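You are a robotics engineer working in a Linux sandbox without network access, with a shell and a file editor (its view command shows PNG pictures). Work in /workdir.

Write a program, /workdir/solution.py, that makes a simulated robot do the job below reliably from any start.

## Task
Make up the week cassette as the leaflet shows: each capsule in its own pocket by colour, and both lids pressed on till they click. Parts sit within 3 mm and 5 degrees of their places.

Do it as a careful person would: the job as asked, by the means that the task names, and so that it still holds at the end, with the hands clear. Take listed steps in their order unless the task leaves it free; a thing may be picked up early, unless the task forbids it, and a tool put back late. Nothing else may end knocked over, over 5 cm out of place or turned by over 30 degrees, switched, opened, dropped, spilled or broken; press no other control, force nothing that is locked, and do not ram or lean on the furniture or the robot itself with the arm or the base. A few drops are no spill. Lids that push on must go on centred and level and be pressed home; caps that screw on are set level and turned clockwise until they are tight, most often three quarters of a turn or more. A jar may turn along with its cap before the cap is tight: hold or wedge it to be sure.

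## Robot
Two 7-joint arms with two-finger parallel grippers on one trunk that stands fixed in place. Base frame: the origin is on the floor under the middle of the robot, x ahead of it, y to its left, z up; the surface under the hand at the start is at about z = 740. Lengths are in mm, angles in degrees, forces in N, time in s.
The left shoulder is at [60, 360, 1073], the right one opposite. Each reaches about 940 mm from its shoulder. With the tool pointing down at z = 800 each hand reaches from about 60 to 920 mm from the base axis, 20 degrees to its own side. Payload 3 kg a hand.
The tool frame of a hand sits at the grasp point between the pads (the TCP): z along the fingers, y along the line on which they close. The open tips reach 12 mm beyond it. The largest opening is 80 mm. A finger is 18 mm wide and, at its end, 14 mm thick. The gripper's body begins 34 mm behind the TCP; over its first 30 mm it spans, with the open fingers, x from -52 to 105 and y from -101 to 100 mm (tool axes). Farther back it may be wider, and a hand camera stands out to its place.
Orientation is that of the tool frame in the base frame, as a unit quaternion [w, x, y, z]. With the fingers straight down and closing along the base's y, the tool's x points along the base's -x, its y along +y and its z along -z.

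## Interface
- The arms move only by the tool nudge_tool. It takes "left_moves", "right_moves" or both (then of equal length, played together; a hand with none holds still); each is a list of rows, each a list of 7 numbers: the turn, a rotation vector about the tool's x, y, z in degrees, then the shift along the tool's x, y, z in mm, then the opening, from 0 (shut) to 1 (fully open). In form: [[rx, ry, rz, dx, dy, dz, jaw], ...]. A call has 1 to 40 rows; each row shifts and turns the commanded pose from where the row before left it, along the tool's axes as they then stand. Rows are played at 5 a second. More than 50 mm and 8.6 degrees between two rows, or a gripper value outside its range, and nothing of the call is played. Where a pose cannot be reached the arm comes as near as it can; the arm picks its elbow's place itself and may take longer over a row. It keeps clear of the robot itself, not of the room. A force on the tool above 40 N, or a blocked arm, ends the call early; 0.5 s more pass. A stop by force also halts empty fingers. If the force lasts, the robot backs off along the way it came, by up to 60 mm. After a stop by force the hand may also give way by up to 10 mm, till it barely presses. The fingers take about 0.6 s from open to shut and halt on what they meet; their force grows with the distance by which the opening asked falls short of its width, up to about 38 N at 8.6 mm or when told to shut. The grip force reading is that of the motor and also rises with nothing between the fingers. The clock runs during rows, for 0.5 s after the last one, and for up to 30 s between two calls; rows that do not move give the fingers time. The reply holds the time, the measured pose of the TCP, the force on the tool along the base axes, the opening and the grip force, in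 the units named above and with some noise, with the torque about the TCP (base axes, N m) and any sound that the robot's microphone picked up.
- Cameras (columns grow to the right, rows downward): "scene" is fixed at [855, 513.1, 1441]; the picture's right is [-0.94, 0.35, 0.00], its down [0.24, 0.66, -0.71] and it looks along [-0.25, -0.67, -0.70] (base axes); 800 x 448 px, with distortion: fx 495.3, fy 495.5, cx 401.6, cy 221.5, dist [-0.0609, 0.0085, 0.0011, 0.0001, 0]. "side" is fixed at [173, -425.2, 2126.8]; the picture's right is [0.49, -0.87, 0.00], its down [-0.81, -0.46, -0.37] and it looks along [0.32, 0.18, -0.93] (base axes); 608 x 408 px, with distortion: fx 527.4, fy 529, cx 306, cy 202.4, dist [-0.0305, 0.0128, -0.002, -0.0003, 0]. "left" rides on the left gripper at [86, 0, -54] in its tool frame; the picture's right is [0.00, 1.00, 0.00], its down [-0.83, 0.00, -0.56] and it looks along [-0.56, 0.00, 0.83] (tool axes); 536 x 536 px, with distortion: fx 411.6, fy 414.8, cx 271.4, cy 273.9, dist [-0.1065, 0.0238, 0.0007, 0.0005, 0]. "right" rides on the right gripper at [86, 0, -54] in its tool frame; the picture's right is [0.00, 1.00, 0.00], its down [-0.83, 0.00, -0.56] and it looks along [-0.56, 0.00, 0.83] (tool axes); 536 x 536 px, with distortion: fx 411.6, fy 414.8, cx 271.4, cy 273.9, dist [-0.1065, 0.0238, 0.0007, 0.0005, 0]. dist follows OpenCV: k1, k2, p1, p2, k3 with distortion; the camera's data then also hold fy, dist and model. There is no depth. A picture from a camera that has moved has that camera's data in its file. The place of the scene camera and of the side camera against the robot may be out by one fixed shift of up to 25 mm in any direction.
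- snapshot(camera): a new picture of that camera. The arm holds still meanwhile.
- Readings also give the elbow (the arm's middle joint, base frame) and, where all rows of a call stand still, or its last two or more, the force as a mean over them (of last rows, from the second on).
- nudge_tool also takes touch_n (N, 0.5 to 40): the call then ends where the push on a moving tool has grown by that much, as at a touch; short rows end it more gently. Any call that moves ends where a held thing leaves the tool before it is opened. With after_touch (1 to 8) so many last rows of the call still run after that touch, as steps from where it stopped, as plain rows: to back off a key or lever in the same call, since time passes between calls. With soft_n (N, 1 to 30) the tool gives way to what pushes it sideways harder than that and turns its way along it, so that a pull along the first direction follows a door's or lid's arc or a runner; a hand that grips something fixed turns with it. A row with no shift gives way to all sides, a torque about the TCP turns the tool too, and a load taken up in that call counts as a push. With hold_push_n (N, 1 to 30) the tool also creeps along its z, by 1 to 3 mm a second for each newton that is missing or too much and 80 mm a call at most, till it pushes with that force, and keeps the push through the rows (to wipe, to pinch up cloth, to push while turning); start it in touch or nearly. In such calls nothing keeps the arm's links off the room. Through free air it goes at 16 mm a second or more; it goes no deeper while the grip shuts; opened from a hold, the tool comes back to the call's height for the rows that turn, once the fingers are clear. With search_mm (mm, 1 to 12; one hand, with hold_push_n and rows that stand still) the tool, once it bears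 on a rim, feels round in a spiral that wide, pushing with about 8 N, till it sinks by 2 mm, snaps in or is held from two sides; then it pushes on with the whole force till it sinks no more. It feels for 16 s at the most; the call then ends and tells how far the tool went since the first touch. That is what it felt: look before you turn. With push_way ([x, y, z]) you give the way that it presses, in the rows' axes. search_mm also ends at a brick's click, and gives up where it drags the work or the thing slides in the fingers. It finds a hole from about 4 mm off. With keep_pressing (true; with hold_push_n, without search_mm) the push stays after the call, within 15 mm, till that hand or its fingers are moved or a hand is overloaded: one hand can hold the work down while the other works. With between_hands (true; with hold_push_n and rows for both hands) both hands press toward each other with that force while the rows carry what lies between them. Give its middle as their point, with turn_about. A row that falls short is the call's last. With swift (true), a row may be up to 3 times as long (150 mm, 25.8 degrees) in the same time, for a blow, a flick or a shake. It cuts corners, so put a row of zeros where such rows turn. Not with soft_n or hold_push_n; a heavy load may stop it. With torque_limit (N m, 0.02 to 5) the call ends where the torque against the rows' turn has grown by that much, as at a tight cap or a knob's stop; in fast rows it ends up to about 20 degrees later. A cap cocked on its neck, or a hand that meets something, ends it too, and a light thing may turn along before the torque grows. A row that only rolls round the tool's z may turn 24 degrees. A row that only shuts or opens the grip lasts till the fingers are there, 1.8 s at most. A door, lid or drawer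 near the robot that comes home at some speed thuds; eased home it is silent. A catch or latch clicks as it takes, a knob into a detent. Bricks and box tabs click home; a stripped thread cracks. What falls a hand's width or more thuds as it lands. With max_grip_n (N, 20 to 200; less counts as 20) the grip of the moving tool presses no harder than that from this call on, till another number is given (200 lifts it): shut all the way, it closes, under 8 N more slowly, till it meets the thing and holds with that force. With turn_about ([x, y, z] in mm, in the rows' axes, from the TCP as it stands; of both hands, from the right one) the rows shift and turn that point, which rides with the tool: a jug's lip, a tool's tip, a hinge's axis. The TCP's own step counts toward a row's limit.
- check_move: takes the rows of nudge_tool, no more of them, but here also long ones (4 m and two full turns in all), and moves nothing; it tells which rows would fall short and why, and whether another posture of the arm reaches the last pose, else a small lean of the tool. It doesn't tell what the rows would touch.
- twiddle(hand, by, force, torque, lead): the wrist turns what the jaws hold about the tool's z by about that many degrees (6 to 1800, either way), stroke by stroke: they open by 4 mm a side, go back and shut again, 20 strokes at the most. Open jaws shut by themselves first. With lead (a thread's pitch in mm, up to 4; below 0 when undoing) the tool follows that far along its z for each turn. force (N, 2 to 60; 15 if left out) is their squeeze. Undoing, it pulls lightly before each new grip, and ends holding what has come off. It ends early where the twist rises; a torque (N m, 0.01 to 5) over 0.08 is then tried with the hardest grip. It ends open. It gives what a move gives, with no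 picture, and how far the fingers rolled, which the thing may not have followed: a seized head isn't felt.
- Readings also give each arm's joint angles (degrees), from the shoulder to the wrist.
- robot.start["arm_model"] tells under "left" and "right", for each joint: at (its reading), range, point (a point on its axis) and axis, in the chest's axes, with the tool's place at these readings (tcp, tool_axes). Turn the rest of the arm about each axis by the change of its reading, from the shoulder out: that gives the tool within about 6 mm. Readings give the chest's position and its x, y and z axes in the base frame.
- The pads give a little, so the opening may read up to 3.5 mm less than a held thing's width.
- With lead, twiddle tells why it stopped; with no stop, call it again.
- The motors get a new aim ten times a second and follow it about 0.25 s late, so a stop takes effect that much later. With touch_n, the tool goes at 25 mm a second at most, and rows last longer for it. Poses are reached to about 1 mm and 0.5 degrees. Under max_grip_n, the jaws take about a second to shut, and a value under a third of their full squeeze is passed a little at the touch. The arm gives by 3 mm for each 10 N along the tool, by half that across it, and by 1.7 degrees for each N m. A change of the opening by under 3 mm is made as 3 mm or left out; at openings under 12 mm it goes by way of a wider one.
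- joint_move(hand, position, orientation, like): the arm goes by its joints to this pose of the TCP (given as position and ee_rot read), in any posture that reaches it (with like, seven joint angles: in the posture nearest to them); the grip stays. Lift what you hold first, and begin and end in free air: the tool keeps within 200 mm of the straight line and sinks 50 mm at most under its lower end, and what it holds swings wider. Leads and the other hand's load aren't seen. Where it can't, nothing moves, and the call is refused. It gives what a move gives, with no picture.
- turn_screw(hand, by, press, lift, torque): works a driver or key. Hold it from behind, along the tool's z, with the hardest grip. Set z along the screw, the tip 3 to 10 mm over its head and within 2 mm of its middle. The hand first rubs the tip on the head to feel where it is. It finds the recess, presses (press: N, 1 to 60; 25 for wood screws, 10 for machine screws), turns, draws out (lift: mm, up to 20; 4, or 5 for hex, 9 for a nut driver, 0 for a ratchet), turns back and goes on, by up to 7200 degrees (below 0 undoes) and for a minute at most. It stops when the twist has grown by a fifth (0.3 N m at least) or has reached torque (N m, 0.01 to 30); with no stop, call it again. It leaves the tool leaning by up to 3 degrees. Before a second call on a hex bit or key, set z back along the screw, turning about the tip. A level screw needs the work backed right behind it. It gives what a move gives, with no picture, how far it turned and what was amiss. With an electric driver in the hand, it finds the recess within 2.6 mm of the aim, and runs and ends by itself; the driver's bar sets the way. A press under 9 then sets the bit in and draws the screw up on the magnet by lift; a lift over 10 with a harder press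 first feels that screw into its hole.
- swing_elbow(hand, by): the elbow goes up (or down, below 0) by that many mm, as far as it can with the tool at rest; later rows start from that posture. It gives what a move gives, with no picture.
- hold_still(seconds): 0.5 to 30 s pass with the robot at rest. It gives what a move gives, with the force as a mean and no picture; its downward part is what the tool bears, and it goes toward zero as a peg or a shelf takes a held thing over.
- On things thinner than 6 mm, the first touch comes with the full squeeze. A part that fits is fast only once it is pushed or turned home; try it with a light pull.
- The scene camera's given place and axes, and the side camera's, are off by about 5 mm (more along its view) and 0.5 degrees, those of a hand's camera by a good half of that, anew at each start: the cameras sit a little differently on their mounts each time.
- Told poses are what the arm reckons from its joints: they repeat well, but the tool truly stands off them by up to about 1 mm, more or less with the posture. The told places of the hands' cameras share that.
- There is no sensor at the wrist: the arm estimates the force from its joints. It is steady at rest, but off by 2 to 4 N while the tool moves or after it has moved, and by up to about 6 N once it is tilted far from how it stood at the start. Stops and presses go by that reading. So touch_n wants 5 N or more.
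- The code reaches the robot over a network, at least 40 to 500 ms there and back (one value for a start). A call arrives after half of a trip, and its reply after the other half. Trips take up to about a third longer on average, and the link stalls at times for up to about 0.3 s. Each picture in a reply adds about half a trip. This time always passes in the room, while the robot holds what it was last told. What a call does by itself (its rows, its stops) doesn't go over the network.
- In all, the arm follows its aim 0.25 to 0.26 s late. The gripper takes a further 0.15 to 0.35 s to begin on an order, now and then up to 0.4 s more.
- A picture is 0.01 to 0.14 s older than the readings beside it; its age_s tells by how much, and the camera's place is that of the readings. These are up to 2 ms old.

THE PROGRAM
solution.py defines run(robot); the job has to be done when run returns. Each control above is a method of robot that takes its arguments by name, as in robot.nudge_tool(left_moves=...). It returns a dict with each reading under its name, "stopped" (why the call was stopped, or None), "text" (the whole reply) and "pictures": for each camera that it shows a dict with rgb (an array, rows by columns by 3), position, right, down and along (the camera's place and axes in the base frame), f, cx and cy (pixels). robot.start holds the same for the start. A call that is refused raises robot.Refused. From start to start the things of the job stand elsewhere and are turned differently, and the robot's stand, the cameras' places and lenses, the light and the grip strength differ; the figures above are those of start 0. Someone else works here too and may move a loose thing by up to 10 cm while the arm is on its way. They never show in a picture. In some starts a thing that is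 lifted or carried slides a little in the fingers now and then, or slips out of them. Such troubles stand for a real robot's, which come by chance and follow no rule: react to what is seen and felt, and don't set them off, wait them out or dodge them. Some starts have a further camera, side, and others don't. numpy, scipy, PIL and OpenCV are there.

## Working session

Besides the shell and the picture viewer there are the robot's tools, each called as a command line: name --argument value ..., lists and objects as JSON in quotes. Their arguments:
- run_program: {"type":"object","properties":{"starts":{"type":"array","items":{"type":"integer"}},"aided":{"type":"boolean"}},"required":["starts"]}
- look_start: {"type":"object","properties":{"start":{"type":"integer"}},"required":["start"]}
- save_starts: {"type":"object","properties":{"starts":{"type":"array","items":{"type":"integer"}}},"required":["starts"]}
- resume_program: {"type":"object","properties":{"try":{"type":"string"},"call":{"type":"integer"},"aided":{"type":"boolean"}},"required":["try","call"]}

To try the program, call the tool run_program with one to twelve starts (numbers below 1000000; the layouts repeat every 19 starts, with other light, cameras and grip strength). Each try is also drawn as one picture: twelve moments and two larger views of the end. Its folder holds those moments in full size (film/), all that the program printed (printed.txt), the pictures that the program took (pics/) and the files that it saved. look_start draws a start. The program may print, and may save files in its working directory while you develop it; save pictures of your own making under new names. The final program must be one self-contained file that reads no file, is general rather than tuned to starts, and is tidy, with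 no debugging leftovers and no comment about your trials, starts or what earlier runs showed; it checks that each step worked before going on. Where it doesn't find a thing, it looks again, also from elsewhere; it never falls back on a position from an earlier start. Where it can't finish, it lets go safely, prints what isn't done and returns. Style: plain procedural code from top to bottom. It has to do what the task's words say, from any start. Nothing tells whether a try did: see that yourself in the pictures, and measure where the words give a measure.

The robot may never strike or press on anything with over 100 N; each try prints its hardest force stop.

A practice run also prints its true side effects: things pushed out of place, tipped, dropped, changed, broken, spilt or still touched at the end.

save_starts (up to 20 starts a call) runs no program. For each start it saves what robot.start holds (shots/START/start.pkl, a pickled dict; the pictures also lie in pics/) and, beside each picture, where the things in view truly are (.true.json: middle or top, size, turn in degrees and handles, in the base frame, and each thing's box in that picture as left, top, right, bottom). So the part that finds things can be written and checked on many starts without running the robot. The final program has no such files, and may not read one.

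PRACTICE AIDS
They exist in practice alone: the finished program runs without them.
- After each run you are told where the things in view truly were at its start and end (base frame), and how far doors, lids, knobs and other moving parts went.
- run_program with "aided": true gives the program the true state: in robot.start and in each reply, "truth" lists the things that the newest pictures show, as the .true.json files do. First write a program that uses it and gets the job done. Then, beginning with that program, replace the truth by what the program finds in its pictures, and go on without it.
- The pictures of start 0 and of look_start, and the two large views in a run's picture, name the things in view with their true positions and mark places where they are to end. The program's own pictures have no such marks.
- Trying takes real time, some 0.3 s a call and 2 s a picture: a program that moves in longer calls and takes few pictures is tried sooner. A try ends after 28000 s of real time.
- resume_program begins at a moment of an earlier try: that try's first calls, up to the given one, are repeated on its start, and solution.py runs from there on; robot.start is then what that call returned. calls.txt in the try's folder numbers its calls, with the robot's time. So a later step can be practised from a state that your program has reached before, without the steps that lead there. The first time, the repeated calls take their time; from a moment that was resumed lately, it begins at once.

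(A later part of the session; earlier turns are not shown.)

```bash
cd /workdir; cp solution.py tmp/final_v14.py; cat src/z_debug.py; awk 'NR>360' runs/044_start134/calls.txt | awk '{printf "%s:%s%s ", $1,$2,($4=="snapshot"?"S":"")}'; echo; python3 tmp/build.py debug
```

```text
import pickle  #DBG
np.set_printoptions(suppress=True, precision=2, linewidth=170)  #DBG
DBS = {'n': 0, 'truth': []}  #DBG
def LOG(*a, end='\n'): print(*a, end=end, file=open('log.txt', 'a'))  #DBG
def PS(T): return 'None' if T is None else '(%.1f %.1f %.1f y%.1f l%.1f,%.1f)' % (*T[:3, 3], yaw_of(T), *lean_of(T))  #DBG
def HOOK(work):  #DBG
    robot = work['robot']; snap = robot.snapshot  #DBG
    def snapshot(**k):  #DBG
        r = snap(**k); DBS['truth'] = r.get('truth') or []; return r  #DBG
    import types; work['robot'] = types.SimpleNamespace(snapshot=snapshot, nudge_tool=robot.nudge_tool, Refused=robot.Refused, start=robot.start, joint_move=robot.joint_move)  #DBG
def TRUE(work, name, T):  #DBG
    c = [t for t in DBS['truth'] if name in t['name']]  #DBG
    if not c: return ''  #DBG
    t = min(c, key=lambda t: np.linalg.norm(np.array(t['centre'][:2]) - T[:2, 3]))  #DBG
    return 'T[%d %d %d y%d t%d]' % (*t['centre'], t['yaw'], t['tilt'])  #DBG
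def KEEP(work, hand, picture, view):  #DBG
    DBS['n'] += 1; LOG('   #%d' % DBS['n'], end=' '); DBS['j'] = work['reading'][hand + '_joint angles']  #DBG
    state = {k: work[k] for k in ('cassette', 'mat', 'strips', 'lids', 'seated', 'sheet', 'mount', 'told', 'filled', 'capsules', 'closed', 'opening', 'misses', 'doubts', 'plan', 'gain')}  #DBG
    with open('views.pkl', 'ab') as f: pickle.dump(dict(n=DBS['n'], joints=DBS['j'], hand=hand, H=view['hand'], width=grip_width(work, hand), truth=DBS['truth'], state=state, pic={k: v for k, v in picture.items() if k != 'rgb'}, png=cv2.imencode('.png', np.asarray(picture['rgb']))[1]), f)  #DBG
def REL(work, pocket):  #DBG
    c = [t for t in DBS['truth'] if 'capsule' in t['name'] and np.linalg.norm(np.array(t['centre'][:2]) - pocket[:2, 3]) < 11]; k = [t for t in DBS['truth'] if 'cassette' in t['name']]  #DBG
    if not c or not k: return 'R[]'  #DBG
    p = carry(inverse(pocket), c[0]['centre']); return 'R[%.1f %.1f z%d yaw %d]' % (p[0], p[1], c[0]['centre'][2], wrap(c[0]['yaw'] - k[0]['yaw'] - 90, 180))  #DBG
def FINAL(work):  #DBG
    for name in ROWS:  #DBG
        seat = work["cassette"] @ seat_of(name); work["opening"]["right"] = 80  #DBG
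        travel(work, "right", easiest(work, "right", seat @ pose((0, 0, 76), 90))); v = look(work, "right")  #DBG
        f, share, _ = fit_outline([v], lid_outline, raised(seat, LID_SEAT), (2, 2, 3, 1, 3, 2), (3, 2, 1)); LOG('final lid', name, PS(inverse(seat) @ f), round(share, 2))  #DBG
SLIPS = dict(strip=0, lid=0, capsule=0)  #DBG
def SLIP(work, hand, rows):  #DBG
    w = grip_width(work, hand); kind = 'strip' if 35 < w < 40 else 'lid' if 10.5 < w < 13 else 'capsule' if 7 < w < 10 else None  #DBG
    length = sum(np.linalg.norm(r[3:6]) for r in rows)  #DBG
    rng = DBS.setdefault('rng', np.random.default_rng(int(abs(work['robot'].start['left_position'][0]) * 10)))  #DBG
    if work['opening'][hand] or not kind or length < 35 or rng.random() >= SLIPS[kind] or DBS.get(kind, 0) >= SLIPS.get('most', 2): return False  #DBG
    DBS[kind] = DBS.get(kind, 0) + 1; k = min(int(rng.integers(max(1, len(rows) - 3), len(rows) + 2) if rng.random() < .5 else rng.integers(1, len(rows) + 1)), 36)  #DBG
    rows = (rows + [[0] * 7] * 4)[:k + 3]; rows = [r[:6] + [(w + 6) / 80 if i >= k - 2 else 0] for i, r in enumerate(rows)]  #DBG
    work['robot'].nudge_tool(**{hand + '_moves': rows}); work['reading'] = work['robot'].nudge_tool(**{hand + '_moves': [[0] * 7] * 3})  #DBG
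    LOG('FAKE SLIP', kind, PS(hand_pose(work, hand)), grip_width(work, hand)); return True  #DBG
def JOLT(work):  #DBG
    T = work['reading'].get('truth') or []; c = [t for t in T if 'cassette' in t['name']]  #DBG
    if not c: return ''  #DBG
    F = pose(c[0]['centre'], c[0]['yaw']); out = {}  #DBG
    for t in T:  #DBG
        p = carry(inverse(F), t['centre'])  #DBG
        if 'capsule' in t['name'] and abs(p[1]) < 40: out[('M' if p[1] > 0 else 'E') + str(int(round(p[0] / 22)) + 3)] = int(wrap(t['yaw'] - c[0]['yaw'] - 90, 180))  #DBG
    old = DBS.get('caps', {}); DBS['caps'] = out  #DBG
    return ' '.join('JOLT %s:%d>%d' % (k, old[k], v) for k, v in out.items() if k in old and abs(v - old[k]) > 1)  #DBG
361:634.0 362:638.6 363:642.5 364:642.6S 365:644.0 366:645.6 367:645.8S 368:647.2 369:649.1 370:649.2S 371:650.6 372:652.3 373:652.4S 374:653.8 375:657.9 376:658.0S 377:661.2 378:661.3S 379:664.2 380:665.3 381:666.4 382:668.8 383:670.8 384:672.3 385:672.5S 386:677.0 387:677.1S 388:678.5 389:678.7S 390:680.8 391:681.8 392:682.9 393:683.9 394:685.0 395:686.0 396:691.6 397:693.0 398:694.5 399:696.0 400:697.4 401:698.9 402:700.3 403:701.8 404:706.4 405:707.4 406:709.1 407:711.9 408:712.1S 409:714.5 410:714.6S 411:717.4 412:718.4 413:719.5 414:720.5 415:721.6 416:722.6 417:725.1 418:727.4 419:728.8 420:729.0S 421:735.1 422:735.4S 423:736.8 424:736.9S 425:739.0 426:740.0 427:745.7 428:747.1 429:748.6 430:750.0 431:751.5 432:753.0 433:754.6 434:756.0 435:757.5 436:758.9 437:764.8 438:766.4 439:768.1 440:769.2 441:770.6 442:775.5 
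```

run_program --starts '[134,135,138]' --aided true

```text
start 134: the program ran to its end; ended at 806 s after 472 calls; force stops 0; side effects: none; picture: runs/045_start134/film.png
truly, at the start (base frame, mm): week cassette middle [618.0, -96.0, 747.0], turned 158.0 degrees; morning strip middle [423.0, -302.0, 749.0], turned -106.0 degrees; moringa capsule middle [578.0, 199.0, 749.0], turned 128.0 degrees; beetroot capsule middle [700.0, 222.0, 749.0], turned 10.0 degrees; moringa capsule middle [576.0, 145.0, 749.0], turned 6.0 degrees; beetroot capsule middle [702.0, 172.0, 749.0], turned 10.0 degrees; moringa capsule middle [480.0, 160.0, 745.0], turned 169.0 degrees; calcium capsule middle [760.0, 225.0, 749.0], turned -4.0 degrees; calcium capsule middle [768.0, 153.0, 749.0], turned 46.0 degrees; evening strip middle [640.0, -367.0, 753.0], turned -88.0 degrees; black seed capsule middle [638.0, 269.0, 749.0], turned -4.0 degrees; calcium capsule middle [722.0, 312.0, 749.0], turned 172.0 degrees; black seed capsule middle [652.0, 221.0, 749.0], turned 113.0 degrees; beetroot capsule middle [698.0, 272.0, 749.0], turned -4.0 degrees; black seed capsule middle [642.0, 170.0, 749.0], turned -4.0 degrees; moringa capsule middle [402.0, 120.0, 745.0], turned -68.0 degrees
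truly, at the end (base frame, mm): week cassette middle [618.0, -96.0, 747.0], turned 158.0 degrees; morning strip middle [611.0, -125.0, 755.0], turned 158.0 degrees; moringa capsule middle [629.0, -131.0, 758.0], turned 70.0 degrees; beetroot capsule middle [607.0, -124.0, 758.0], turned -112.0 degrees; moringa capsule middle [587.0, -52.0, 758.0], turned -112.0 degrees; beetroot capsule middle [629.0, -69.0, 758.0], turned -112.0 degrees; moringa capsule middle [587.0, -115.0, 758.0], turned 71.0 degrees; calcium capsule middle [566.0, -107.0, 758.0], turned -113.0 degrees; calcium capsule middle [546.0, -99.0, 758.0], turned -113.0 degrees; evening strip middle [632.0, -71.0, 755.0], turned 158.0 degrees; black seed capsule middle [649.0, -78.0, 758.0], turned -113.0 degrees; calcium capsule middle [670.0, -87.0, 758.0], turned 68.0 degrees; black seed capsule middle [689.0, -93.0, 758.0], turned 68.0 degrees; beetroot capsule middle [647.0, -140.0, 758.0], turned -112.0 degrees; black seed capsule middle [607.0, -62.0, 758.0], turned -112.0 degrees; moringa capsule middle [669.0, -150.0, 758.0], turned -112.0 degrees
The cassette is made up and both lids have clicked.

start 135: the program ran to its end; ended at 1048 s after 526 calls; force stops 0; side effects: none; picture: runs/045_start135/film.png
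truly, at the start (base frame, mm): week cassette middle [681.0, -155.0, 747.0], turned -66.0 degrees; morning strip middle [429.0, -335.0, 749.0], turned 106.0 degrees; moringa capsule middle [476.0, 53.0, 745.0], turned 43.0 degrees; beetroot capsule middle [687.0, 172.0, 749.0], turned 12.0 degrees; moringa capsule middle [586.0, 115.0, 749.0], turned -21.0 degrees; beetroot capsule middle [705.0, 109.0, 749.0], turned 104.0 degrees; moringa capsule middle [606.0, 46.0, 749.0], turned -77.0 degrees; calcium capsule middle [747.0, 177.0, 749.0], turned -2.0 degrees; calcium capsule middle [768.0, 109.0, 749.0], turned -179.0 degrees; evening strip middle [631.0, -421.0, 753.0], turned -90.0 degrees; black seed capsule middle [623.0, 216.0, 749.0], turned -2.0 degrees; calcium capsule middle [718.0, 262.0, 749.0], turned 94.0 degrees; black seed capsule middle [639.0, 166.0, 749.0], turned -105.0 degrees; beetroot capsule middle [683.0, 222.0, 749.0], turned -2.0 degrees; black seed capsule middle [632.0, 117.0, 749.0], turned -2.0 degrees; moringa capsule middle [556.0, 177.0, 749.0], turned -173.0 degrees
truly, at the end (base frame, mm): week cassette middle [682.0, -154.0, 747.0], turned -66.0 degrees; morning strip middle [708.0, -137.0, 755.0], turned -66.0 degrees; moringa capsule middle [699.0, -122.0, 758.0], turned 24.0 degrees; beetroot capsule middle [653.0, -166.0, 758.0], turned -155.0 degrees; moringa capsule middle [719.0, -161.0, 758.0], turned -156.0 degrees; beetroot capsule middle [692.0, -100.0, 758.0], turned 25.0 degrees; moringa capsule middle [683.0, -80.0, 758.0], turned -156.0 degrees; calcium capsule middle [637.0, -126.0, 758.0], turned -155.0 degrees; calcium capsule middle [726.0, -181.0, 758.0], turned -156.0 degrees; evening strip middle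 [653.0, -163.0, 755.0], turned -66.0 degrees; black seed capsule middle [682.0, -228.0, 758.0], turned 23.0 degrees; calcium capsule middle [737.0, -202.0, 758.0], turned 24.0 degrees; black seed capsule middle [645.0, -148.0, 758.0], turned -156.0 degrees; beetroot capsule middle [709.0, -140.0, 758.0], turned -156.0 degrees; black seed capsule middle [664.0, -186.0, 758.0], turned 24.0 degrees; moringa capsule middle [674.0, -207.0, 758.0], turned -156.0 degrees
The cassette is made up and both lids have clicked.

start 138: the program ran to its end; ended at 988 s after 513 calls; force stops 0; side effects: none; picture: runs/045_start138/film.png
truly, at the start (base frame, mm): week cassette middle [693.0, -38.0, 747.0], turned 2.0 degrees; morning strip middle [615.0, -303.0, 753.0], turned -86.0 degrees; moringa capsule middle [557.0, 247.0, 745.0], turned -18.0 degrees; beetroot capsule middle [728.0, 273.0, 749.0], turned 166.0 degrees; moringa capsule middle [593.0, 186.0, 749.0], turned 27.0 degrees; beetroot capsule middle [745.0, 200.0, 749.0], turned 7.0 degrees; moringa capsule middle [531.0, 115.0, 745.0], turned 26.0 degrees; calcium capsule middle [805.0, 250.0, 749.0], turned -7.0 degrees; calcium capsule middle [792.0, 224.0, 749.0], turned 16.0 degrees; evening strip middle [683.0, -298.0, 753.0], turned -86.0 degrees; black seed capsule middle [679.0, 333.0, 749.0], turned 123.0 degrees; calcium capsule middle [762.0, 345.0, 749.0], turned -156.0 degrees; black seed capsule middle [685.0, 250.0, 749.0], turned -7.0 degrees; beetroot capsule middle [745.0, 300.0, 749.0], turned -7.0 degrees; black seed capsule middle [685.0, 200.0, 749.0], turned -7.0 degrees; moringa capsule middle [490.0, 198.0, 745.0], turned -138.0 degrees
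truly, at the end (base frame, mm): week cassette middle [693.0, -37.0, 747.0], turned 2.0 degrees; morning strip middle [688.0, -7.0, 755.0], turned 1.0 degrees; moringa capsule middle [671.0, -9.0, 758.0], turned -89.0 degrees; beetroot capsule middle [691.0, -7.0, 758.0], turned 93.0 degrees; moringa capsule middle [739.0, -67.0, 758.0], turned 93.0 degrees; beetroot capsule middle [648.0, -8.0, 758.0], turned -89.0 degrees; moringa capsule middle [713.0, -5.0, 758.0], turned 92.0 degrees; calcium capsule middle [759.0, -6.0, 758.0], turned -89.0 degrees; calcium capsule middle [736.0, -5.0, 758.0], turned -92.0 degrees; evening strip middle [691.0, -67.0, 755.0], turned 2.0 degrees; black seed capsule middle [629.0, -68.0, 758.0], turned 91.0 degrees; calcium capsule middle [650.0, -66.0, 758.0], turned 92.0 degrees; black seed capsule middle [673.0, -69.0, 758.0], turned -87.0 degrees; beetroot capsule middle [694.0, -65.0, 758.0], turned -88.0 degrees; black seed capsule middle [717.0, -67.0, 758.0], turned -88.0 degrees; moringa capsule middle [627.0, -9.0, 758.0], turned -88.0 degrees
The cassette is made up and both lids have clicked.
```

```bash
cd /workdir; awk 'NR<=361{d=$2-p; p=$2; printf "%s:%.1f%s ", $1,d,($4=="snapshot"?"S":"")}' runs/044_start134/calls.txt; echo; python3 tmp/ev.py runs/045_*
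```

```text
1:3.0 2:1.9 3:0.9 4:0.1S 5:2.3 6:0.9 7:0.1S 8:2.0 9:0.8 10:0.2S 11:3.5 12:1.4 13:0.8 14:0.2S 15:2.4 16:0.8 17:0.2S 18:2.6 19:0.8 20:0.2S 21:2.6 22:0.8 23:0.2S 24:2.3 25:0.9 26:0.1S 27:2.6 28:0.8 29:0.1S 30:3.0 31:0.1S 32:1.9 33:0.2S 34:33.3 35:0.3S 36:2.2 37:0.2S 38:2.6 39:1.1 40:1.1 41:1.0 42:2.5 43:1.7 44:1.3 45:5.0 46:0.2S 47:1.3 48:0.2S 49:1.9 50:1.0 51:1.1 52:1.0 53:1.1 54:5.6 55:1.5 56:1.4 57:3.3 58:0.1S 59:3.0 60:0.1S 61:2.5 62:0.1S 63:2.6 64:1.0 65:2.5 66:1.6 67:1.3 68:6.1 69:0.1S 70:1.4 71:0.1S 72:2.0 73:6.5 74:1.9 75:1.5 76:3.2 77:0.2S 78:6.3 79:0.1S 80:2.2 81:0.2S 82:1.2 83:2.0 84:0.9 85:1.9 86:1.4 87:4.5 88:0.2S 89:1.3 90:1.7 91:1.6 92:1.5 93:1.7 94:0.1S 95:4.3 96:3.4 97:2.9 98:0.1S 99:2.8 100:0.1S 101:1.2 102:2.1 103:2.0 104:1.7 105:6.6 106:0.2S 107:1.4 108:1.1 109:1.1 110:1.6 111:1.5 112:1.5 113:1.6 114:0.2S 115:4.1 116:3.1 117:0.1S 118:2.4 119:0.1S 120:1.2 121:1.1 122:1.9 123:2.0 124:1.5 125:4.5 126:0.1S 127:1.6 128:1.6 129:1.7 130:1.5 131:1.5 132:0.1S 133:3.9 134:3.8 135:0.2S 136:2.4 137:0.2S 138:1.2 139:1.0 140:2.1 141:2.1 142:1.5 143:6.8 144:0.2S 145:1.5 146:1.6 147:1.7 148:1.5 149:1.4 150:0.2S 151:3.9 152:3.5 153:0.1S 154:2.3 155:0.2S 156:1.2 157:1.9 158:0.8 159:2.1 160:1.4 161:4.9 162:0.2S 163:1.4 164:1.7 165:1.7 166:1.4 167:1.8 168:0.2S 169:3.5 170:3.7 171:0.1S 172:2.3 173:0.1S 174:1.3 175:1.0 176:1.1 177:1.0 178:1.1 179:1.9 180:0.8 181:2.4 182:1.5 183:6.1 184:0.1S 185:1.4 186:1.7 187:1.6 188:1.5 189:1.7 190:0.1S 191:3.2 192:4.5 193:0.1S 194:2.3 195:0.1S 196:1.2 197:1.1 198:1.9 199:2.4 200:1.5 201:7.1 202:0.1S 203:1.5 204:1.0 205:1.7 206:1.6 207:1.5 208:1.7 209:0.1S 210:5.5 211:3.1 212:0.2S 213:2.4 214:0.2S 215:1.2 216:1.1 217:2.0 218:2.1 219:1.4 220:3.1 221:0.1S 222:1.4 223:1.7 224:1.6 225:1.5 226:5.9 227:0.1S 228:2.7 229:3.1 230:0.2S 231:2.3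 232:0.2S 233:1.2 234:1.8 235:1.9 236:1.5 237:3.1 238:1.9 239:1.5 240:1.6 241:2.9 242:0.2S 243:2.3 244:0.2S 245:1.3 246:2.0 247:0.9 248:2.0 249:1.5 250:3.9 251:0.1S 252:1.4 253:1.6 254:1.5 255:1.5 256:1.4 257:0.2S 258:3.8 259:3.7 260:0.2S 261:2.2 262:0.2S 263:1.2 264:1.0 265:1.9 266:2.9 267:1.5 268:4.4 269:0.1S 270:1.4 271:1.6 272:1.7 273:1.4 274:1.7 275:0.1S 276:2.8 277:4.0 278:0.2S 279:2.2 280:0.1S 281:1.2 282:1.1 283:1.8 284:2.1 285:1.5 286:4.6 287:0.2S 288:1.3 289:1.7 290:1.7 291:1.4 292:1.7 293:0.1S 294:1.4 295:1.4 296:0.2S 297:2.4 298:1.1 299:1.8 300:1.1 301:1.0 302:1.1 303:1.1 304:2.4 305:2.1 306:1.4 307:1.9 308:0.2S 309:4.0 310:3.6 311:0.2S 312:2.3 313:0.1S 314:1.3 315:1.0 316:1.9 317:1.8 318:1.5 319:4.3 320:0.1S 321:1.4 322:1.7 323:1.5 324:1.4 325:1.7 326:0.1S 327:3.0 328:3.9 329:0.2S 330:2.3 331:0.1S 332:1.2 333:2.1 334:2.0 335:1.5 336:4.7 337:0.1S 338:1.4 339:1.6 340:1.5 341:1.5 342:1.4 343:0.3S 344:2.5 345:3.4 346:0.2S 347:2.5 348:0.1S 349:1.2 350:2.1 351:2.1 352:1.4 353:4.3 354:0.2S 355:1.4 356:1.6 357:1.7 358:1.4 359:1.7 360:0.1S 361:2.3 
045_start134 13 capsules, worst 2.8 mm 3 deg  ; mishaps 0 strokes 1 snaps 2 real slips 0 fake 0
045_start135 13 capsules, worst 2.0 mm 1 deg  ; mishaps 1 strokes 0 snaps 2 real slips 1 fake 0
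045_start138 13 capsules, worst 2.5 mm 4 deg  ; mishaps 1 strokes 1 snaps 2 real slips 1 fake 0
```

```bash
cd /workdir; cat > solution.py <<'E'
def run(robot):
    s = robot.start
    print(s.get("stopped"), s["left_position"], s["left_force"], s["left_width"], s["right_position"], s["right_force"])
E
```

```text
(no output)
```

resume_program --try "044_start134" --call 266

```text
start 134: the program ran to its end; ended at 481 s after 0 calls; force stops 0; side effects: week evening is still touched; picture: runs/046_start134/film.png
truly, at the start (base frame, mm): week cassette middle [618.0, -96.0, 747.0], turned 158.0 degrees; morning strip middle [423.0, -302.0, 749.0], turned -106.0 degrees; moringa capsule middle [578.0, 199.0, 749.0], turned 128.0 degrees; beetroot capsule middle [700.0, 222.0, 749.0], turned 10.0 degrees; moringa capsule middle [576.0, 145.0, 749.0], turned 6.0 degrees; beetroot capsule middle [702.0, 172.0, 749.0], turned 10.0 degrees; moringa capsule middle [480.0, 160.0, 745.0], turned 169.0 degrees; calcium capsule middle [760.0, 225.0, 749.0], turned -4.0 degrees; calcium capsule middle [768.0, 153.0, 749.0], turned 46.0 degrees; evening strip middle [640.0, -367.0, 753.0], turned -88.0 degrees; black seed capsule middle [638.0, 269.0, 749.0], turned -4.0 degrees; calcium capsule middle [722.0, 312.0, 749.0], turned 172.0 degrees; black seed capsule middle [652.0, 221.0, 749.0], turned 113.0 degrees; beetroot capsule middle [698.0, 272.0, 749.0], turned -4.0 degrees; black seed capsule middle [642.0, 170.0, 749.0], turned -4.0 degrees; moringa capsule middle [402.0, 120.0, 745.0], turned -68.0 degrees
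truly, at the end (base frame, mm): week cassette middle [618.0, -96.0, 747.0], turned 158.0 degrees; morning strip middle [611.0, -126.0, 755.0], turned 157.0 degrees; moringa capsule middle [626.0, -134.0, 758.0], turned 66.0 degrees; beetroot capsule middle [606.0, -124.0, 758.0], turned -112.0 degrees; moringa capsule middle [576.0, 145.0, 749.0], turned 6.0 degrees; beetroot capsule middle [702.0, 172.0, 749.0], turned 10.0 degrees; moringa capsule middle [586.0, -116.0, 758.0], turned 68.0 degrees; calcium capsule middle [567.0, -108.0, 758.0], turned -112.0 degrees; calcium capsule middle [545.0, -99.0, 758.0], turned -112.0 degrees; evening strip middle [633.0, -70.0, 755.0], turned 158.0 degrees; black seed capsule middle [638.0, 269.0, 749.0], turned -3.0 degrees; calcium capsule middle [671.0, -85.0, 758.0], turned 67.0 degrees; black seed capsule middle [691.0, -94.0, 758.0], turned 67.0 degrees; beetroot capsule middle [648.0, -141.0, 758.0], turned -112.0 degrees; black seed capsule middle [642.0, 170.0, 749.0], turned -4.0 degrees; moringa capsule middle [667.0, -150.0, 758.0], turned -113.0 degrees
None [637.9, 268.6, 757.4] [1.9, -1.5, 1.2] 8.7 [539.7, -519.7, 950.9] [0.3, -2.1, 0.6]
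```

resume_program --try "044_start134" --call 305

```text
start 134: the program ran to its end; ended at 542 s after 0 calls; force stops 0; side effects: week morning is still touched; picture: runs/047_start134/film.png
truly, at the start (base frame, mm): week cassette middle [618.0, -96.0, 747.0], turned 158.0 degrees; morning strip middle [423.0, -302.0, 749.0], turned -106.0 degrees; moringa capsule middle [578.0, 199.0, 749.0], turned 128.0 degrees; beetroot capsule middle [700.0, 222.0, 749.0], turned 10.0 degrees; moringa capsule middle [576.0, 145.0, 749.0], turned 6.0 degrees; beetroot capsule middle [702.0, 172.0, 749.0], turned 10.0 degrees; moringa capsule middle [480.0, 160.0, 745.0], turned 169.0 degrees; calcium capsule middle [760.0, 225.0, 749.0], turned -4.0 degrees; calcium capsule middle [768.0, 153.0, 749.0], turned 46.0 degrees; evening strip middle [640.0, -367.0, 753.0], turned -88.0 degrees; black seed capsule middle [638.0, 269.0, 749.0], turned -4.0 degrees; calcium capsule middle [722.0, 312.0, 749.0], turned 172.0 degrees; black seed capsule middle [652.0, 221.0, 749.0], turned 113.0 degrees; beetroot capsule middle [698.0, 272.0, 749.0], turned -4.0 degrees; black seed capsule middle [642.0, 170.0, 749.0], turned -4.0 degrees; moringa capsule middle [402.0, 120.0, 745.0], turned -68.0 degrees
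truly, at the end (base frame, mm): week cassette middle [619.0, -97.0, 747.0], turned 158.0 degrees; morning strip middle [612.0, -126.0, 755.0], turned 157.0 degrees; moringa capsule middle [576.0, 145.0, 749.0], turned 6.0 degrees; beetroot capsule middle [632.0, -69.0, 758.0], turned -112.0 degrees; evening strip middle [635.0, -71.0, 755.0], turned 158.0 degrees; black seed capsule middle [652.0, -78.0, 758.0], turned -113.0 degrees; calcium capsule middle [672.0, -86.0, 758.0], turned 67.0 degrees; black seed capsule middle [693.0, -95.0, 758.0], turned 67.0 degrees; black seed capsule middle [642.0, 170.0, 749.0], turned -4.0 degrees; black seed capsule middle [645.0, 120.0, 749.0], turned -4.0 degrees; strip lid middle [710.0, -369.0, 754.0], turned -88.0 degrees; strip lid middle [780.0, -366.0, 754.0], turned -88.0 degrees; counting tray middle [671.0, 196.0, 744.0], turned -87.0 degrees; strip tray middle [674.0, -370.0, 744.0], turned -88.0 degrees; cassette leaflet middle [935.0, -100.0, 873.0], turned -90.0 degrees
None [635.3, -72.8, 777.5] [0.0, 0.4, 3.5] 0.0 [539.7, -519.7, 950.9] [-0.5, -1.1, 1.0]
```

resume_program --try "044_start134" --call 436

```text
start 134: the program ran to its end; ended at 759 s after 0 calls; force stops 1, the hardest at 40 N; side effects: week lid evening is still touched; picture: runs/048_start134/film.png
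truly, at the start (base frame, mm): week cassette middle [618.0, -96.0, 747.0], turned 158.0 degrees; morning strip middle [423.0, -302.0, 749.0], turned -106.0 degrees; moringa capsule middle [578.0, 199.0, 749.0], turned 128.0 degrees; beetroot capsule middle [700.0, 222.0, 749.0], turned 10.0 degrees; moringa capsule middle [576.0, 145.0, 749.0], turned 6.0 degrees; beetroot capsule middle [702.0, 172.0, 749.0], turned 10.0 degrees; moringa capsule middle [480.0, 160.0, 745.0], turned 169.0 degrees; calcium capsule middle [760.0, 225.0, 749.0], turned -4.0 degrees; calcium capsule middle [768.0, 153.0, 749.0], turned 46.0 degrees; evening strip middle [640.0, -367.0, 753.0], turned -88.0 degrees; black seed capsule middle [638.0, 269.0, 749.0], turned -4.0 degrees; calcium capsule middle [722.0, 312.0, 749.0], turned 172.0 degrees; black seed capsule middle [652.0, 221.0, 749.0], turned 113.0 degrees; beetroot capsule middle [698.0, 272.0, 749.0], turned -4.0 degrees; black seed capsule middle [642.0, 170.0, 749.0], turned -4.0 degrees; moringa capsule middle [402.0, 120.0, 745.0], turned -68.0 degrees
truly, at the end (base frame, mm): week cassette middle [620.0, -96.0, 747.0], turned 158.0 degrees; morning strip middle [611.0, -126.0, 755.0], turned 158.0 degrees; moringa capsule middle [629.0, -133.0, 758.0], turned 68.0 degrees; beetroot capsule middle [608.0, -125.0, 758.0], turned -112.0 degrees; moringa capsule middle [591.0, -51.0, 758.0], turned -113.0 degrees; beetroot capsule middle [633.0, -68.0, 758.0], turned -112.0 degrees; moringa capsule middle [587.0, -116.0, 758.0], turned 68.0 degrees; calcium capsule middle [568.0, -108.0, 758.0], turned -112.0 degrees; calcium capsule middle [546.0, -99.0, 758.0], turned -111.0 degrees; evening strip middle [635.0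, -70.0, 755.0], turned 158.0 degrees; black seed capsule middle [653.0, -77.0, 758.0], turned -113.0 degrees; calcium capsule middle [673.0, -85.0, 758.0], turned 67.0 degrees; black seed capsule middle [693.0, -94.0, 758.0], turned 67.0 degrees; beetroot capsule middle [649.0, -141.0, 758.0], turned -112.0 degrees; black seed capsule middle [611.0, -60.0, 758.0], turned -112.0 degrees; moringa capsule middle [669.0, -148.0, 758.0], turned -112.0 degrees
None [541.9, 520.1, 948.3] [0.7, -1.8, 1.7] 17.9 [633.9, -69.1, 778.3] [-8.0, -7.3, 29.2]
```

```bash
cd /workdir; cat solution.py | head -5; ls -la tmp/final_v14.py
```

```text
def run(robot):
    s = robot.start
    print(s.get("stopped"), s["left_position"], s["left_force"], s["left_width"], s["right_position"], s["right_force"])
-rw-r--r-- 1 agent agent 89848 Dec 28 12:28 tmp/final_v14.py
```

resume_program --try "044_start134" --call 403

```text
start 134: the program ran to its end; ended at 702 s after 0 calls; force stops 0; side effects: week lid morning is still touched; picture: runs/049_start134/film.png
truly, at the start (base frame, mm): week cassette middle [618.0, -96.0, 747.0], turned 158.0 degrees; morning strip middle [423.0, -302.0, 749.0], turned -106.0 degrees; moringa capsule middle [578.0, 199.0, 749.0], turned 128.0 degrees; beetroot capsule middle [700.0, 222.0, 749.0], turned 10.0 degrees; moringa capsule middle [576.0, 145.0, 749.0], turned 6.0 degrees; beetroot capsule middle [702.0, 172.0, 749.0], turned 10.0 degrees; moringa capsule middle [480.0, 160.0, 745.0], turned 169.0 degrees; calcium capsule middle [760.0, 225.0, 749.0], turned -4.0 degrees; calcium capsule middle [768.0, 153.0, 749.0], turned 46.0 degrees; evening strip middle [640.0, -367.0, 753.0], turned -88.0 degrees; black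 seed capsule middle [638.0, 269.0, 749.0], turned -4.0 degrees; calcium capsule middle [722.0, 312.0, 749.0], turned 172.0 degrees; black seed capsule middle [652.0, 221.0, 749.0], turned 113.0 degrees; beetroot capsule middle [698.0, 272.0, 749.0], turned -4.0 degrees; black seed capsule middle [642.0, 170.0, 749.0], turned -4.0 degrees; moringa capsule middle [402.0, 120.0, 745.0], turned -68.0 degrees
truly, at the end (base frame, mm): week cassette middle [619.0, -97.0, 747.0], turned 158.0 degrees; morning strip middle [612.0, -126.0, 755.0], turned 158.0 degrees; moringa capsule middle [628.0, -134.0, 758.0], turned 66.0 degrees; beetroot capsule middle [608.0, -125.0, 758.0], turned -112.0 degrees; moringa capsule middle [590.0, -52.0, 758.0], turned -113.0 degrees; beetroot capsule middle [632.0, -69.0, 758.0], turned -112.0 degrees; moringa capsule middle [588.0, -116.0, 758.0], turned 68.0 degrees; calcium capsule middle [568.0, -109.0, 758.0], turned -112.0 degrees; calcium capsule middle [547.0, -99.0, 758.0], turned -111.0 degrees; evening strip middle [635.0, -71.0, 755.0], turned 158.0 degrees; black seed capsule middle [652.0, -78.0, 758.0], turned -113.0 degrees; calcium capsule middle [672.0, -86.0, 758.0], turned 67.0 degrees; black seed capsule middle [693.0, -95.0, 758.0], turned 67.0 degrees; beetroot capsule middle [650.0, -141.0, 758.0], turned -112.0 degrees; black seed capsule middle [610.0, -61.0, 758.0], turned -112.0 degrees; moringa capsule middle [669.0, -150.0, 758.0], turned -113.0 degrees
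None [542.1, 520.1, 948.1] [0.8, -3.4, 0.8] 17.9 [610.5, -124.9, 778.5] [-7.3, -5.0, 24.1]
```

resume_program --try "044_start134" --call 433

```text
start 134: the program ran to its end; ended at 755 s after 0 calls; force stops 1, the hardest at 40 N; side effects: week lid evening is still touched; picture: runs/050_start134/film.png
truly, at the start (base frame, mm): week cassette middle [618.0, -96.0, 747.0], turned 158.0 degrees; morning strip middle [423.0, -302.0, 749.0], turned -106.0 degrees; moringa capsule middle [578.0, 199.0, 749.0], turned 128.0 degrees; beetroot capsule middle [700.0, 222.0, 749.0], turned 10.0 degrees; moringa capsule middle [576.0, 145.0, 749.0], turned 6.0 degrees; beetroot capsule middle [702.0, 172.0, 749.0], turned 10.0 degrees; moringa capsule middle [480.0, 160.0, 745.0], turned 169.0 degrees; calcium capsule middle [760.0, 225.0, 749.0], turned -4.0 degrees; calcium capsule middle [768.0, 153.0, 749.0], turned 46.0 degrees; evening strip middle [640.0, -367.0, 753.0], turned -88.0 degrees; black seed capsule middle [638.0, 269.0, 749.0], turned -4.0 degrees; calcium capsule middle [722.0, 312.0, 749.0], turned 172.0 degrees; black seed capsule middle [652.0, 221.0, 749.0], turned 113.0 degrees; beetroot capsule middle [698.0, 272.0, 749.0], turned -4.0 degrees; black seed capsule middle [642.0, 170.0, 749.0], turned -4.0 degrees; moringa capsule middle [402.0, 120.0, 745.0], turned -68.0 degrees
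truly, at the end (base frame, mm): week cassette middle [619.0, -97.0, 747.0], turned 158.0 degrees; morning strip middle [611.0, -126.0, 755.0], turned 158.0 degrees; moringa capsule middle [628.0, -133.0, 758.0], turned 68.0 degrees; beetroot capsule middle [607.0, -125.0, 758.0], turned -112.0 degrees; moringa capsule middle [591.0, -52.0, 758.0], turned -113.0 degrees; beetroot capsule middle [633.0, -68.0, 758.0], turned -112.0 degrees; moringa capsule middle [587.0, -116.0, 758.0], turned 68.0 degrees; calcium capsule middle [567.0, -108.0, 758.0], turned -112.0 degrees; calcium capsule middle [546.0, -99.0, 758.0], turned -111.0 degrees; evening strip middle [635.0, -70.0, 755.0], turned 158.0 degrees; black seed capsule middle [653.0, -77.0, 758.0], turned -113.0 degrees; calcium capsule middle [673.0, -85.0, 758.0], turned 67.0 degrees; black seed capsule middle [693.0, -94.0, 758.0], turned 67.0 degrees; beetroot capsule middle [649.0, -141.0, 758.0], turned -112.0 degrees; black seed capsule middle [610.0, -60.0, 758.0], turned -112.0 degrees; moringa capsule middle [669.0, -148.0, 758.0], turned -112.0 degrees
None [542.1, 520.1, 948.2] [0.8, -1.8, 1.7] 17.9 [633.8, -69.0, 781.9] [-5.2, -4.1, 24.7]
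```

resume_program --try "044_start134" --call 418

```text
start 134: the program ran to its end; ended at 727 s after 0 calls; force stops 1, the hardest at 40 N; side effects: week lid evening is still touched; picture: runs/051_start134/film.png
truly, at the start (base frame, mm): week cassette middle [618.0, -96.0, 747.0], turned 158.0 degrees; morning strip middle [423.0, -302.0, 749.0], turned -106.0 degrees; moringa capsule middle [578.0, 199.0, 749.0], turned 128.0 degrees; beetroot capsule middle [700.0, 222.0, 749.0], turned 10.0 degrees; moringa capsule middle [576.0, 145.0, 749.0], turned 6.0 degrees; beetroot capsule middle [702.0, 172.0, 749.0], turned 10.0 degrees; moringa capsule middle [480.0, 160.0, 745.0], turned 169.0 degrees; calcium capsule middle [760.0, 225.0, 749.0], turned -4.0 degrees; calcium capsule middle [768.0, 153.0, 749.0], turned 46.0 degrees; evening strip middle [640.0, -367.0, 753.0], turned -88.0 degrees; black seed capsule middle [638.0, 269.0, 749.0], turned -4.0 degrees; calcium capsule middle [722.0, 312.0, 749.0], turned 172.0 degrees; black seed capsule middle [652.0, 221.0, 749.0], turned 113.0 degrees; beetroot capsule middle [698.0, 272.0, 749.0], turned -4.0 degrees; black seed capsule middle [642.0, 170.0, 749.0], turned -4.0 degrees; moringa capsule middle [402.0, 120.0, 745.0], turned -68.0 degrees
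truly, at the end (base frame, mm): week cassette middle [619.0, -97.0, 747.0], turned 158.0 degrees; morning strip middle [611.0, -126.0, 755.0], turned 158.0 degrees; moringa capsule middle [628.0, -133.0, 758.0], turned 68.0 degrees; moringa capsule middle [590.0, -52.0, 758.0], turned -113.0 degrees; beetroot capsule middle [632.0, -69.0, 758.0], turned -112.0 degrees; moringa capsule middle [587.0, -116.0, 758.0], turned 68.0 degrees; calcium capsule middle [546.0, -99.0, 758.0], turned -111.0 degrees; evening strip middle [635.0, -71.0, 755.0], turned 158.0 degrees; black seed capsule middle [652.0, -78.0, 758.0], turned -113.0 degrees; calcium capsule middle [673.0, -86.0, 758.0], turned 67.0 degrees; black seed capsule middle [693.0, -95.0, 758.0], turned 67.0 degrees; beetroot capsule middle [649.0, -141.0, 758.0], turned -112.0 degrees; black seed capsule middle [610.0, -61.0, 758.0], turned -112.0 degrees; moringa capsule middle [669.0, -149.0, 758.0], turned -112.0 degrees; black seed capsule middle [571.0, -43.0, 758.0], turned -112.0 degrees; strip lid middle [607.0, -125.0, 768.0], turned -22.0 degrees
None [542.6, 520.1, 947.8] [0.8, -3.0, 1.5] 17.9 [779.7, -367.6, 767.6] [-2.0, -2.4, 0.5]
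```

resume_program --try "044_start134" --call 417

```text
start 134: the program ran to its end; ended at 725 s after 0 calls; force stops 1, the hardest at 40 N; side effects: none; picture: runs/052_start134/film.png
truly, at the start (base frame, mm): week cassette middle [618.0, -96.0, 747.0], turned 158.0 degrees; morning strip middle [423.0, -302.0, 749.0], turned -106.0 degrees; moringa capsule middle [578.0, 199.0, 749.0], turned 128.0 degrees; beetroot capsule middle [700.0, 222.0, 749.0], turned 10.0 degrees; moringa capsule middle [576.0, 145.0, 749.0], turned 6.0 degrees; beetroot capsule middle [702.0, 172.0, 749.0], turned 10.0 degrees; moringa capsule middle [480.0, 160.0, 745.0], turned 169.0 degrees; calcium capsule middle [760.0, 225.0, 749.0], turned -4.0 degrees; calcium capsule middle [768.0, 153.0, 749.0], turned 46.0 degrees; evening strip middle [640.0, -367.0, 753.0], turned -88.0 degrees; black seed capsule middle [638.0, 269.0, 749.0], turned -4.0 degrees; calcium capsule middle [722.0, 312.0, 749.0], turned 172.0 degrees; black seed capsule middle [652.0, 221.0, 749.0], turned 113.0 degrees; beetroot capsule middle [698.0, 272.0, 749.0], turned -4.0 degrees; black seed capsule middle [642.0, 170.0, 749.0], turned -4.0 degrees; moringa capsule middle [402.0, 120.0, 745.0], turned -68.0 degrees
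truly, at the end (base frame, mm): week cassette middle [619.0, -97.0, 747.0], turned 158.0 degrees; morning strip middle [611.0, -126.0, 755.0], turned 158.0 degrees; moringa capsule middle [628.0, -133.0, 758.0], turned 68.0 degrees; moringa capsule middle [590.0, -52.0, 758.0], turned -113.0 degrees; beetroot capsule middle [632.0, -69.0, 758.0], turned -112.0 degrees; moringa capsule middle [587.0, -116.0, 758.0], turned 68.0 degrees; calcium capsule middle [546.0, -99.0, 758.0], turned -111.0 degrees; evening strip middle [635.0, -71.0, 755.0], turned 158.0 degrees; black seed capsule middle [652.0, -78.0, 758.0], turned -113.0 degrees; calcium capsule middle [673.0, -86.0, 758.0], turned 67.0 degrees; black seed capsule middle [693.0, -95.0, 758.0], turned 67.0 degrees; beetroot capsule middle [649.0, -141.0, 758.0], turned -112.0 degrees; black seed capsule middle [610.0, -61.0, 758.0], turned -112.0 degrees; moringa capsule middle [669.0, -149.0, 758.0], turned -112.0 degrees; black seed capsule middle [571.0, -43.0, 758.0], turned -112.0 degrees; strip lid middle [607.0, -125.0, 768.0], turned -22.0 degrees
None [542.6, 520.1, 947.8] [0.8, -2.9, 1.5] 17.9 [780.0, -367.6, 767.5] [-1.9, -2.5, 0.6]
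```

resume_program --try "044_start134" --call 404

```text
start 134: the program ran to its end; ended at 707 s after 0 calls; force stops 0; side effects: week lid morning is still touched; picture: runs/053_start134/film.png
truly, at the start (base frame, mm): week cassette middle [618.0, -96.0, 747.0], turned 158.0 degrees; morning strip middle [423.0, -302.0, 749.0], turned -106.0 degrees; moringa capsule middle [578.0, 199.0, 749.0], turned 128.0 degrees; beetroot capsule middle [700.0, 222.0, 749.0], turned 10.0 degrees; moringa capsule middle [576.0, 145.0, 749.0], turned 6.0 degrees; beetroot capsule middle [702.0, 172.0, 749.0], turned 10.0 degrees; moringa capsule middle [480.0, 160.0, 745.0], turned 169.0 degrees; calcium capsule middle [760.0, 225.0, 749.0], turned -4.0 degrees; calcium capsule middle [768.0, 153.0, 749.0], turned 46.0 degrees; evening strip middle [640.0, -367.0, 753.0], turned -88.0 degrees; black seed capsule middle [638.0, 269.0, 749.0], turned -4.0 degrees; calcium capsule middle [722.0, 312.0, 749.0], turned 172.0 degrees; black seed capsule middle [652.0, 221.0, 749.0], turned 113.0 degrees; beetroot capsule middle [698.0, 272.0, 749.0], turned -4.0 degrees; black seed capsule middle [642.0, 170.0, 749.0], turned -4.0 degrees; moringa capsule middle [402.0, 120.0, 745.0], turned -68.0 degrees
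truly, at the end (base frame, mm): week cassette middle [619.0, -97.0, 747.0], turned 158.0 degrees; morning strip middle [611.0, -126.0, 755.0], turned 157.0 degrees; moringa capsule middle [627.0, -134.0, 758.0], turned 66.0 degrees; beetroot capsule middle [607.0, -125.0, 758.0], turned -112.0 degrees; moringa capsule middle [590.0, -52.0, 758.0], turned -113.0 degrees; beetroot capsule middle [632.0, -69.0, 758.0], turned -112.0 degrees; moringa capsule middle [587.0, -116.0, 758.0], turned 68.0 degrees; calcium capsule middle [567.0, -109.0, 758.0], turned -112.0 degrees; calcium capsule middle [546.0, -99.0, 758.0], turned -111.0 degrees; evening strip middle [635.0, -71.0, 755.0], turned 158.0 degrees; black seed capsule middle [652.0, -78.0, 758.0], turned -113.0 degrees; calcium capsule middle [672.0, -86.0, 758.0], turned 67.0 degrees; black seed capsule middle [693.0, -95.0, 758.0], turned 67.0 degrees; beetroot capsule middle [649.0, -141.0, 758.0], turned -112.0 degrees; black seed capsule middle [610.0, -61.0, 758.0], turned -112.0 degrees; moringa capsule middle [668.0, -150.0, 758.0], turned -113.0 degrees
None [542.5, 520.1, 947.8] [0.8, -3.4, 0.9] 17.9 [609.5, -125.0, 778.6] [1.2, -1.5, 4.8]
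```

resume_program --try "044_start134" --call 405

```text
start 134: the program ran to its end; ended at 707 s after 0 calls; force stops 1, the hardest at 40 N; side effects: week lid morning is still touched; picture: runs/054_start134/film.png
truly, at the start (base frame, mm): week cassette middle [618.0, -96.0, 747.0], turned 158.0 degrees; morning strip middle [423.0, -302.0, 749.0], turned -106.0 degrees; moringa capsule middle [578.0, 199.0, 749.0], turned 128.0 degrees; beetroot capsule middle [700.0, 222.0, 749.0], turned 10.0 degrees; moringa capsule middle [576.0, 145.0, 749.0], turned 6.0 degrees; beetroot capsule middle [702.0, 172.0, 749.0], turned 10.0 degrees; moringa capsule middle [480.0, 160.0, 745.0], turned 169.0 degrees; calcium capsule middle [760.0, 225.0, 749.0], turned -4.0 degrees; calcium capsule middle [768.0, 153.0, 749.0], turned 46.0 degrees; evening strip middle [640.0, -367.0, 753.0], turned -88.0 degrees; black seed capsule middle [638.0, 269.0, 749.0], turned -4.0 degrees; calcium capsule middle [722.0, 312.0, 749.0], turned 172.0 degrees; black seed capsule middle [652.0, 221.0, 749.0], turned 113.0 degrees; beetroot capsule middle [698.0, 272.0, 749.0], turned -4.0 degrees; black seed capsule middle [642.0, 170.0, 749.0], turned -4.0 degrees; moringa capsule middle [402.0, 120.0, 745.0], turned -68.0 degrees
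truly, at the end (base frame, mm): week cassette middle [619.0, -96.0, 747.0], turned 158.0 degrees; morning strip middle [612.0, -125.0, 755.0], turned 158.0 degrees; moringa capsule middle [629.0, -131.0, 758.0], turned 67.0 degrees; beetroot capsule middle [607.0, -124.0, 758.0], turned -112.0 degrees; moringa capsule middle [590.0, -52.0, 758.0], turned -113.0 degrees; beetroot capsule middle [632.0, -69.0, 758.0], turned -112.0 degrees; moringa capsule middle [587.0, -116.0, 758.0], turned 68.0 degrees; calcium capsule middle [567.0, -108.0, 758.0], turned -112.0 degrees; calcium capsule middle [546.0, -99.0, 758.0], turned -111.0 degrees; evening strip middle [635.0, -71.0, 755.0], turned 158.0 degrees; black seed capsule middle [652.0, -78.0, 758.0], turned -113.0 degrees; calcium capsule middle [673.0, -85.0, 758.0], turned 67.0 degrees; black seed capsule middle [693.0, -95.0, 758.0], turned 67.0 degrees; beetroot capsule middle [649.0, -141.0, 758.0], turned -112.0 degrees; black seed capsule middle [610.0, -61.0, 758.0], turned -112.0 degrees; moringa capsule middle [669.0, -148.0, 758.0], turned -112.0 degrees
stopped in row 1 (right hand): the force on the tool passed its limit at 40 N (the readings are from after the stop); the commanded pose is now the measured one [542.5, 520.1, 947.9] [1.1, -3.4, 1.2] 17.9 [608.7, -125.2, 778.7] [0.5, 0.0, 1.7]
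```

```bash
cd /workdir; cat > solution.py <<'E'
def run(robot):
    s = robot.start
    print(s["right_width"], s["right_gripper_force"], s["right_position"])
    for i in range(2):
        s = robot.nudge_tool(right_moves=[[0, 0, 0, 0, 0, 0, 0.3]] * 3, max_grip_n=20)
        print(s["stopped"], s["right_width"], s["right_position"], s["right_force"], s["time_s"])
E
```

```text
(no output)
```

resume_program --try "044_start134" --call 405

```text
start 134: the program ran to its end; ended at 710 s after 2 calls; force stops 1, the hardest at 40 N; side effects: week lid morning is still touched; picture: runs/055_start134/film.png
truly, at the start (base frame, mm): week cassette middle [618.0, -96.0, 747.0], turned 158.0 degrees; morning strip middle [423.0, -302.0, 749.0], turned -106.0 degrees; moringa capsule middle [578.0, 199.0, 749.0], turned 128.0 degrees; beetroot capsule middle [700.0, 222.0, 749.0], turned 10.0 degrees; moringa capsule middle [576.0, 145.0, 749.0], turned 6.0 degrees; beetroot capsule middle [702.0, 172.0, 749.0], turned 10.0 degrees; moringa capsule middle [480.0, 160.0, 745.0], turned 169.0 degrees; calcium capsule middle [760.0, 225.0, 749.0], turned -4.0 degrees; calcium capsule middle [768.0, 153.0, 749.0], turned 46.0 degrees; evening strip middle [640.0, -367.0, 753.0], turned -88.0 degrees; black seed capsule middle [638.0, 269.0, 749.0], turned -4.0 degrees; calcium capsule middle [722.0, 312.0, 749.0], turned 172.0 degrees; black seed capsule middle [652.0, 221.0, 749.0], turned 113.0 degrees; beetroot capsule middle [698.0, 272.0, 749.0], turned -4.0 degrees; black seed capsule middle [642.0, 170.0, 749.0], turned -4.0 degrees; moringa capsule middle [402.0, 120.0, 745.0], turned -68.0 degrees
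truly, at the end (base frame, mm): week cassette middle [619.0, -96.0, 747.0], turned 158.0 degrees; morning strip middle [612.0, -125.0, 755.0], turned 158.0 degrees; moringa capsule middle [629.0, -132.0, 758.0], turned 68.0 degrees; beetroot capsule middle [608.0, -124.0, 758.0], turned -112.0 degrees; moringa capsule middle [590.0, -52.0, 758.0], turned -113.0 degrees; beetroot capsule middle [632.0, -69.0, 758.0], turned -112.0 degrees; moringa capsule middle [588.0, -115.0, 758.0], turned 68.0 degrees; calcium capsule middle [568.0, -107.0, 758.0], turned -112.0 degrees; calcium capsule middle [547.0, -98.0, 758.0], turned -111.0 degrees; evening strip middle [635.0, -71.0, 755.0], turned 158.0 degrees; black seed capsule middle [652.0, -78.0, 758.0], turned -113.0 degrees; calcium capsule middle [673.0, -85.0, 758.0], turned 67.0 degrees; black seed capsule middle [693.0, -95.0, 758.0], turned 67.0 degrees; beetroot capsule middle [649.0, -140.0, 758.0], turned -112.0 degrees; black seed capsule middle [610.0, -61.0, 758.0], turned -112.0 degrees; moringa capsule middle [669.0, -147.0, 758.0], turned -112.0 degrees
24.3 0.1 [608.7, -125.2, 778.7]
None 24.3 [608.8, -125.3, 778.8] [-0.5, -0.7, 1.8] 709.1
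None 24.3 [608.8, -125.3, 778.8] [-0.5, -0.6, 1.7] 710.3
```

```bash
cd /workdir; cp tmp/final_v14.py solution.py; grep -l "passed its limit" runs/*/log.txt | head -30; grep -h -B3 "passed its limit" runs/0[34]*/log.txt | cut -c1-220 | tail -40
```

```text
runs/008_start9/log.txt
runs/020_start8/log.txt
runs/023_start40/log.txt
runs/023_start47/log.txt
runs/024_start53/log.txt
runs/024_start54/log.txt
runs/026_start50/log.txt
```

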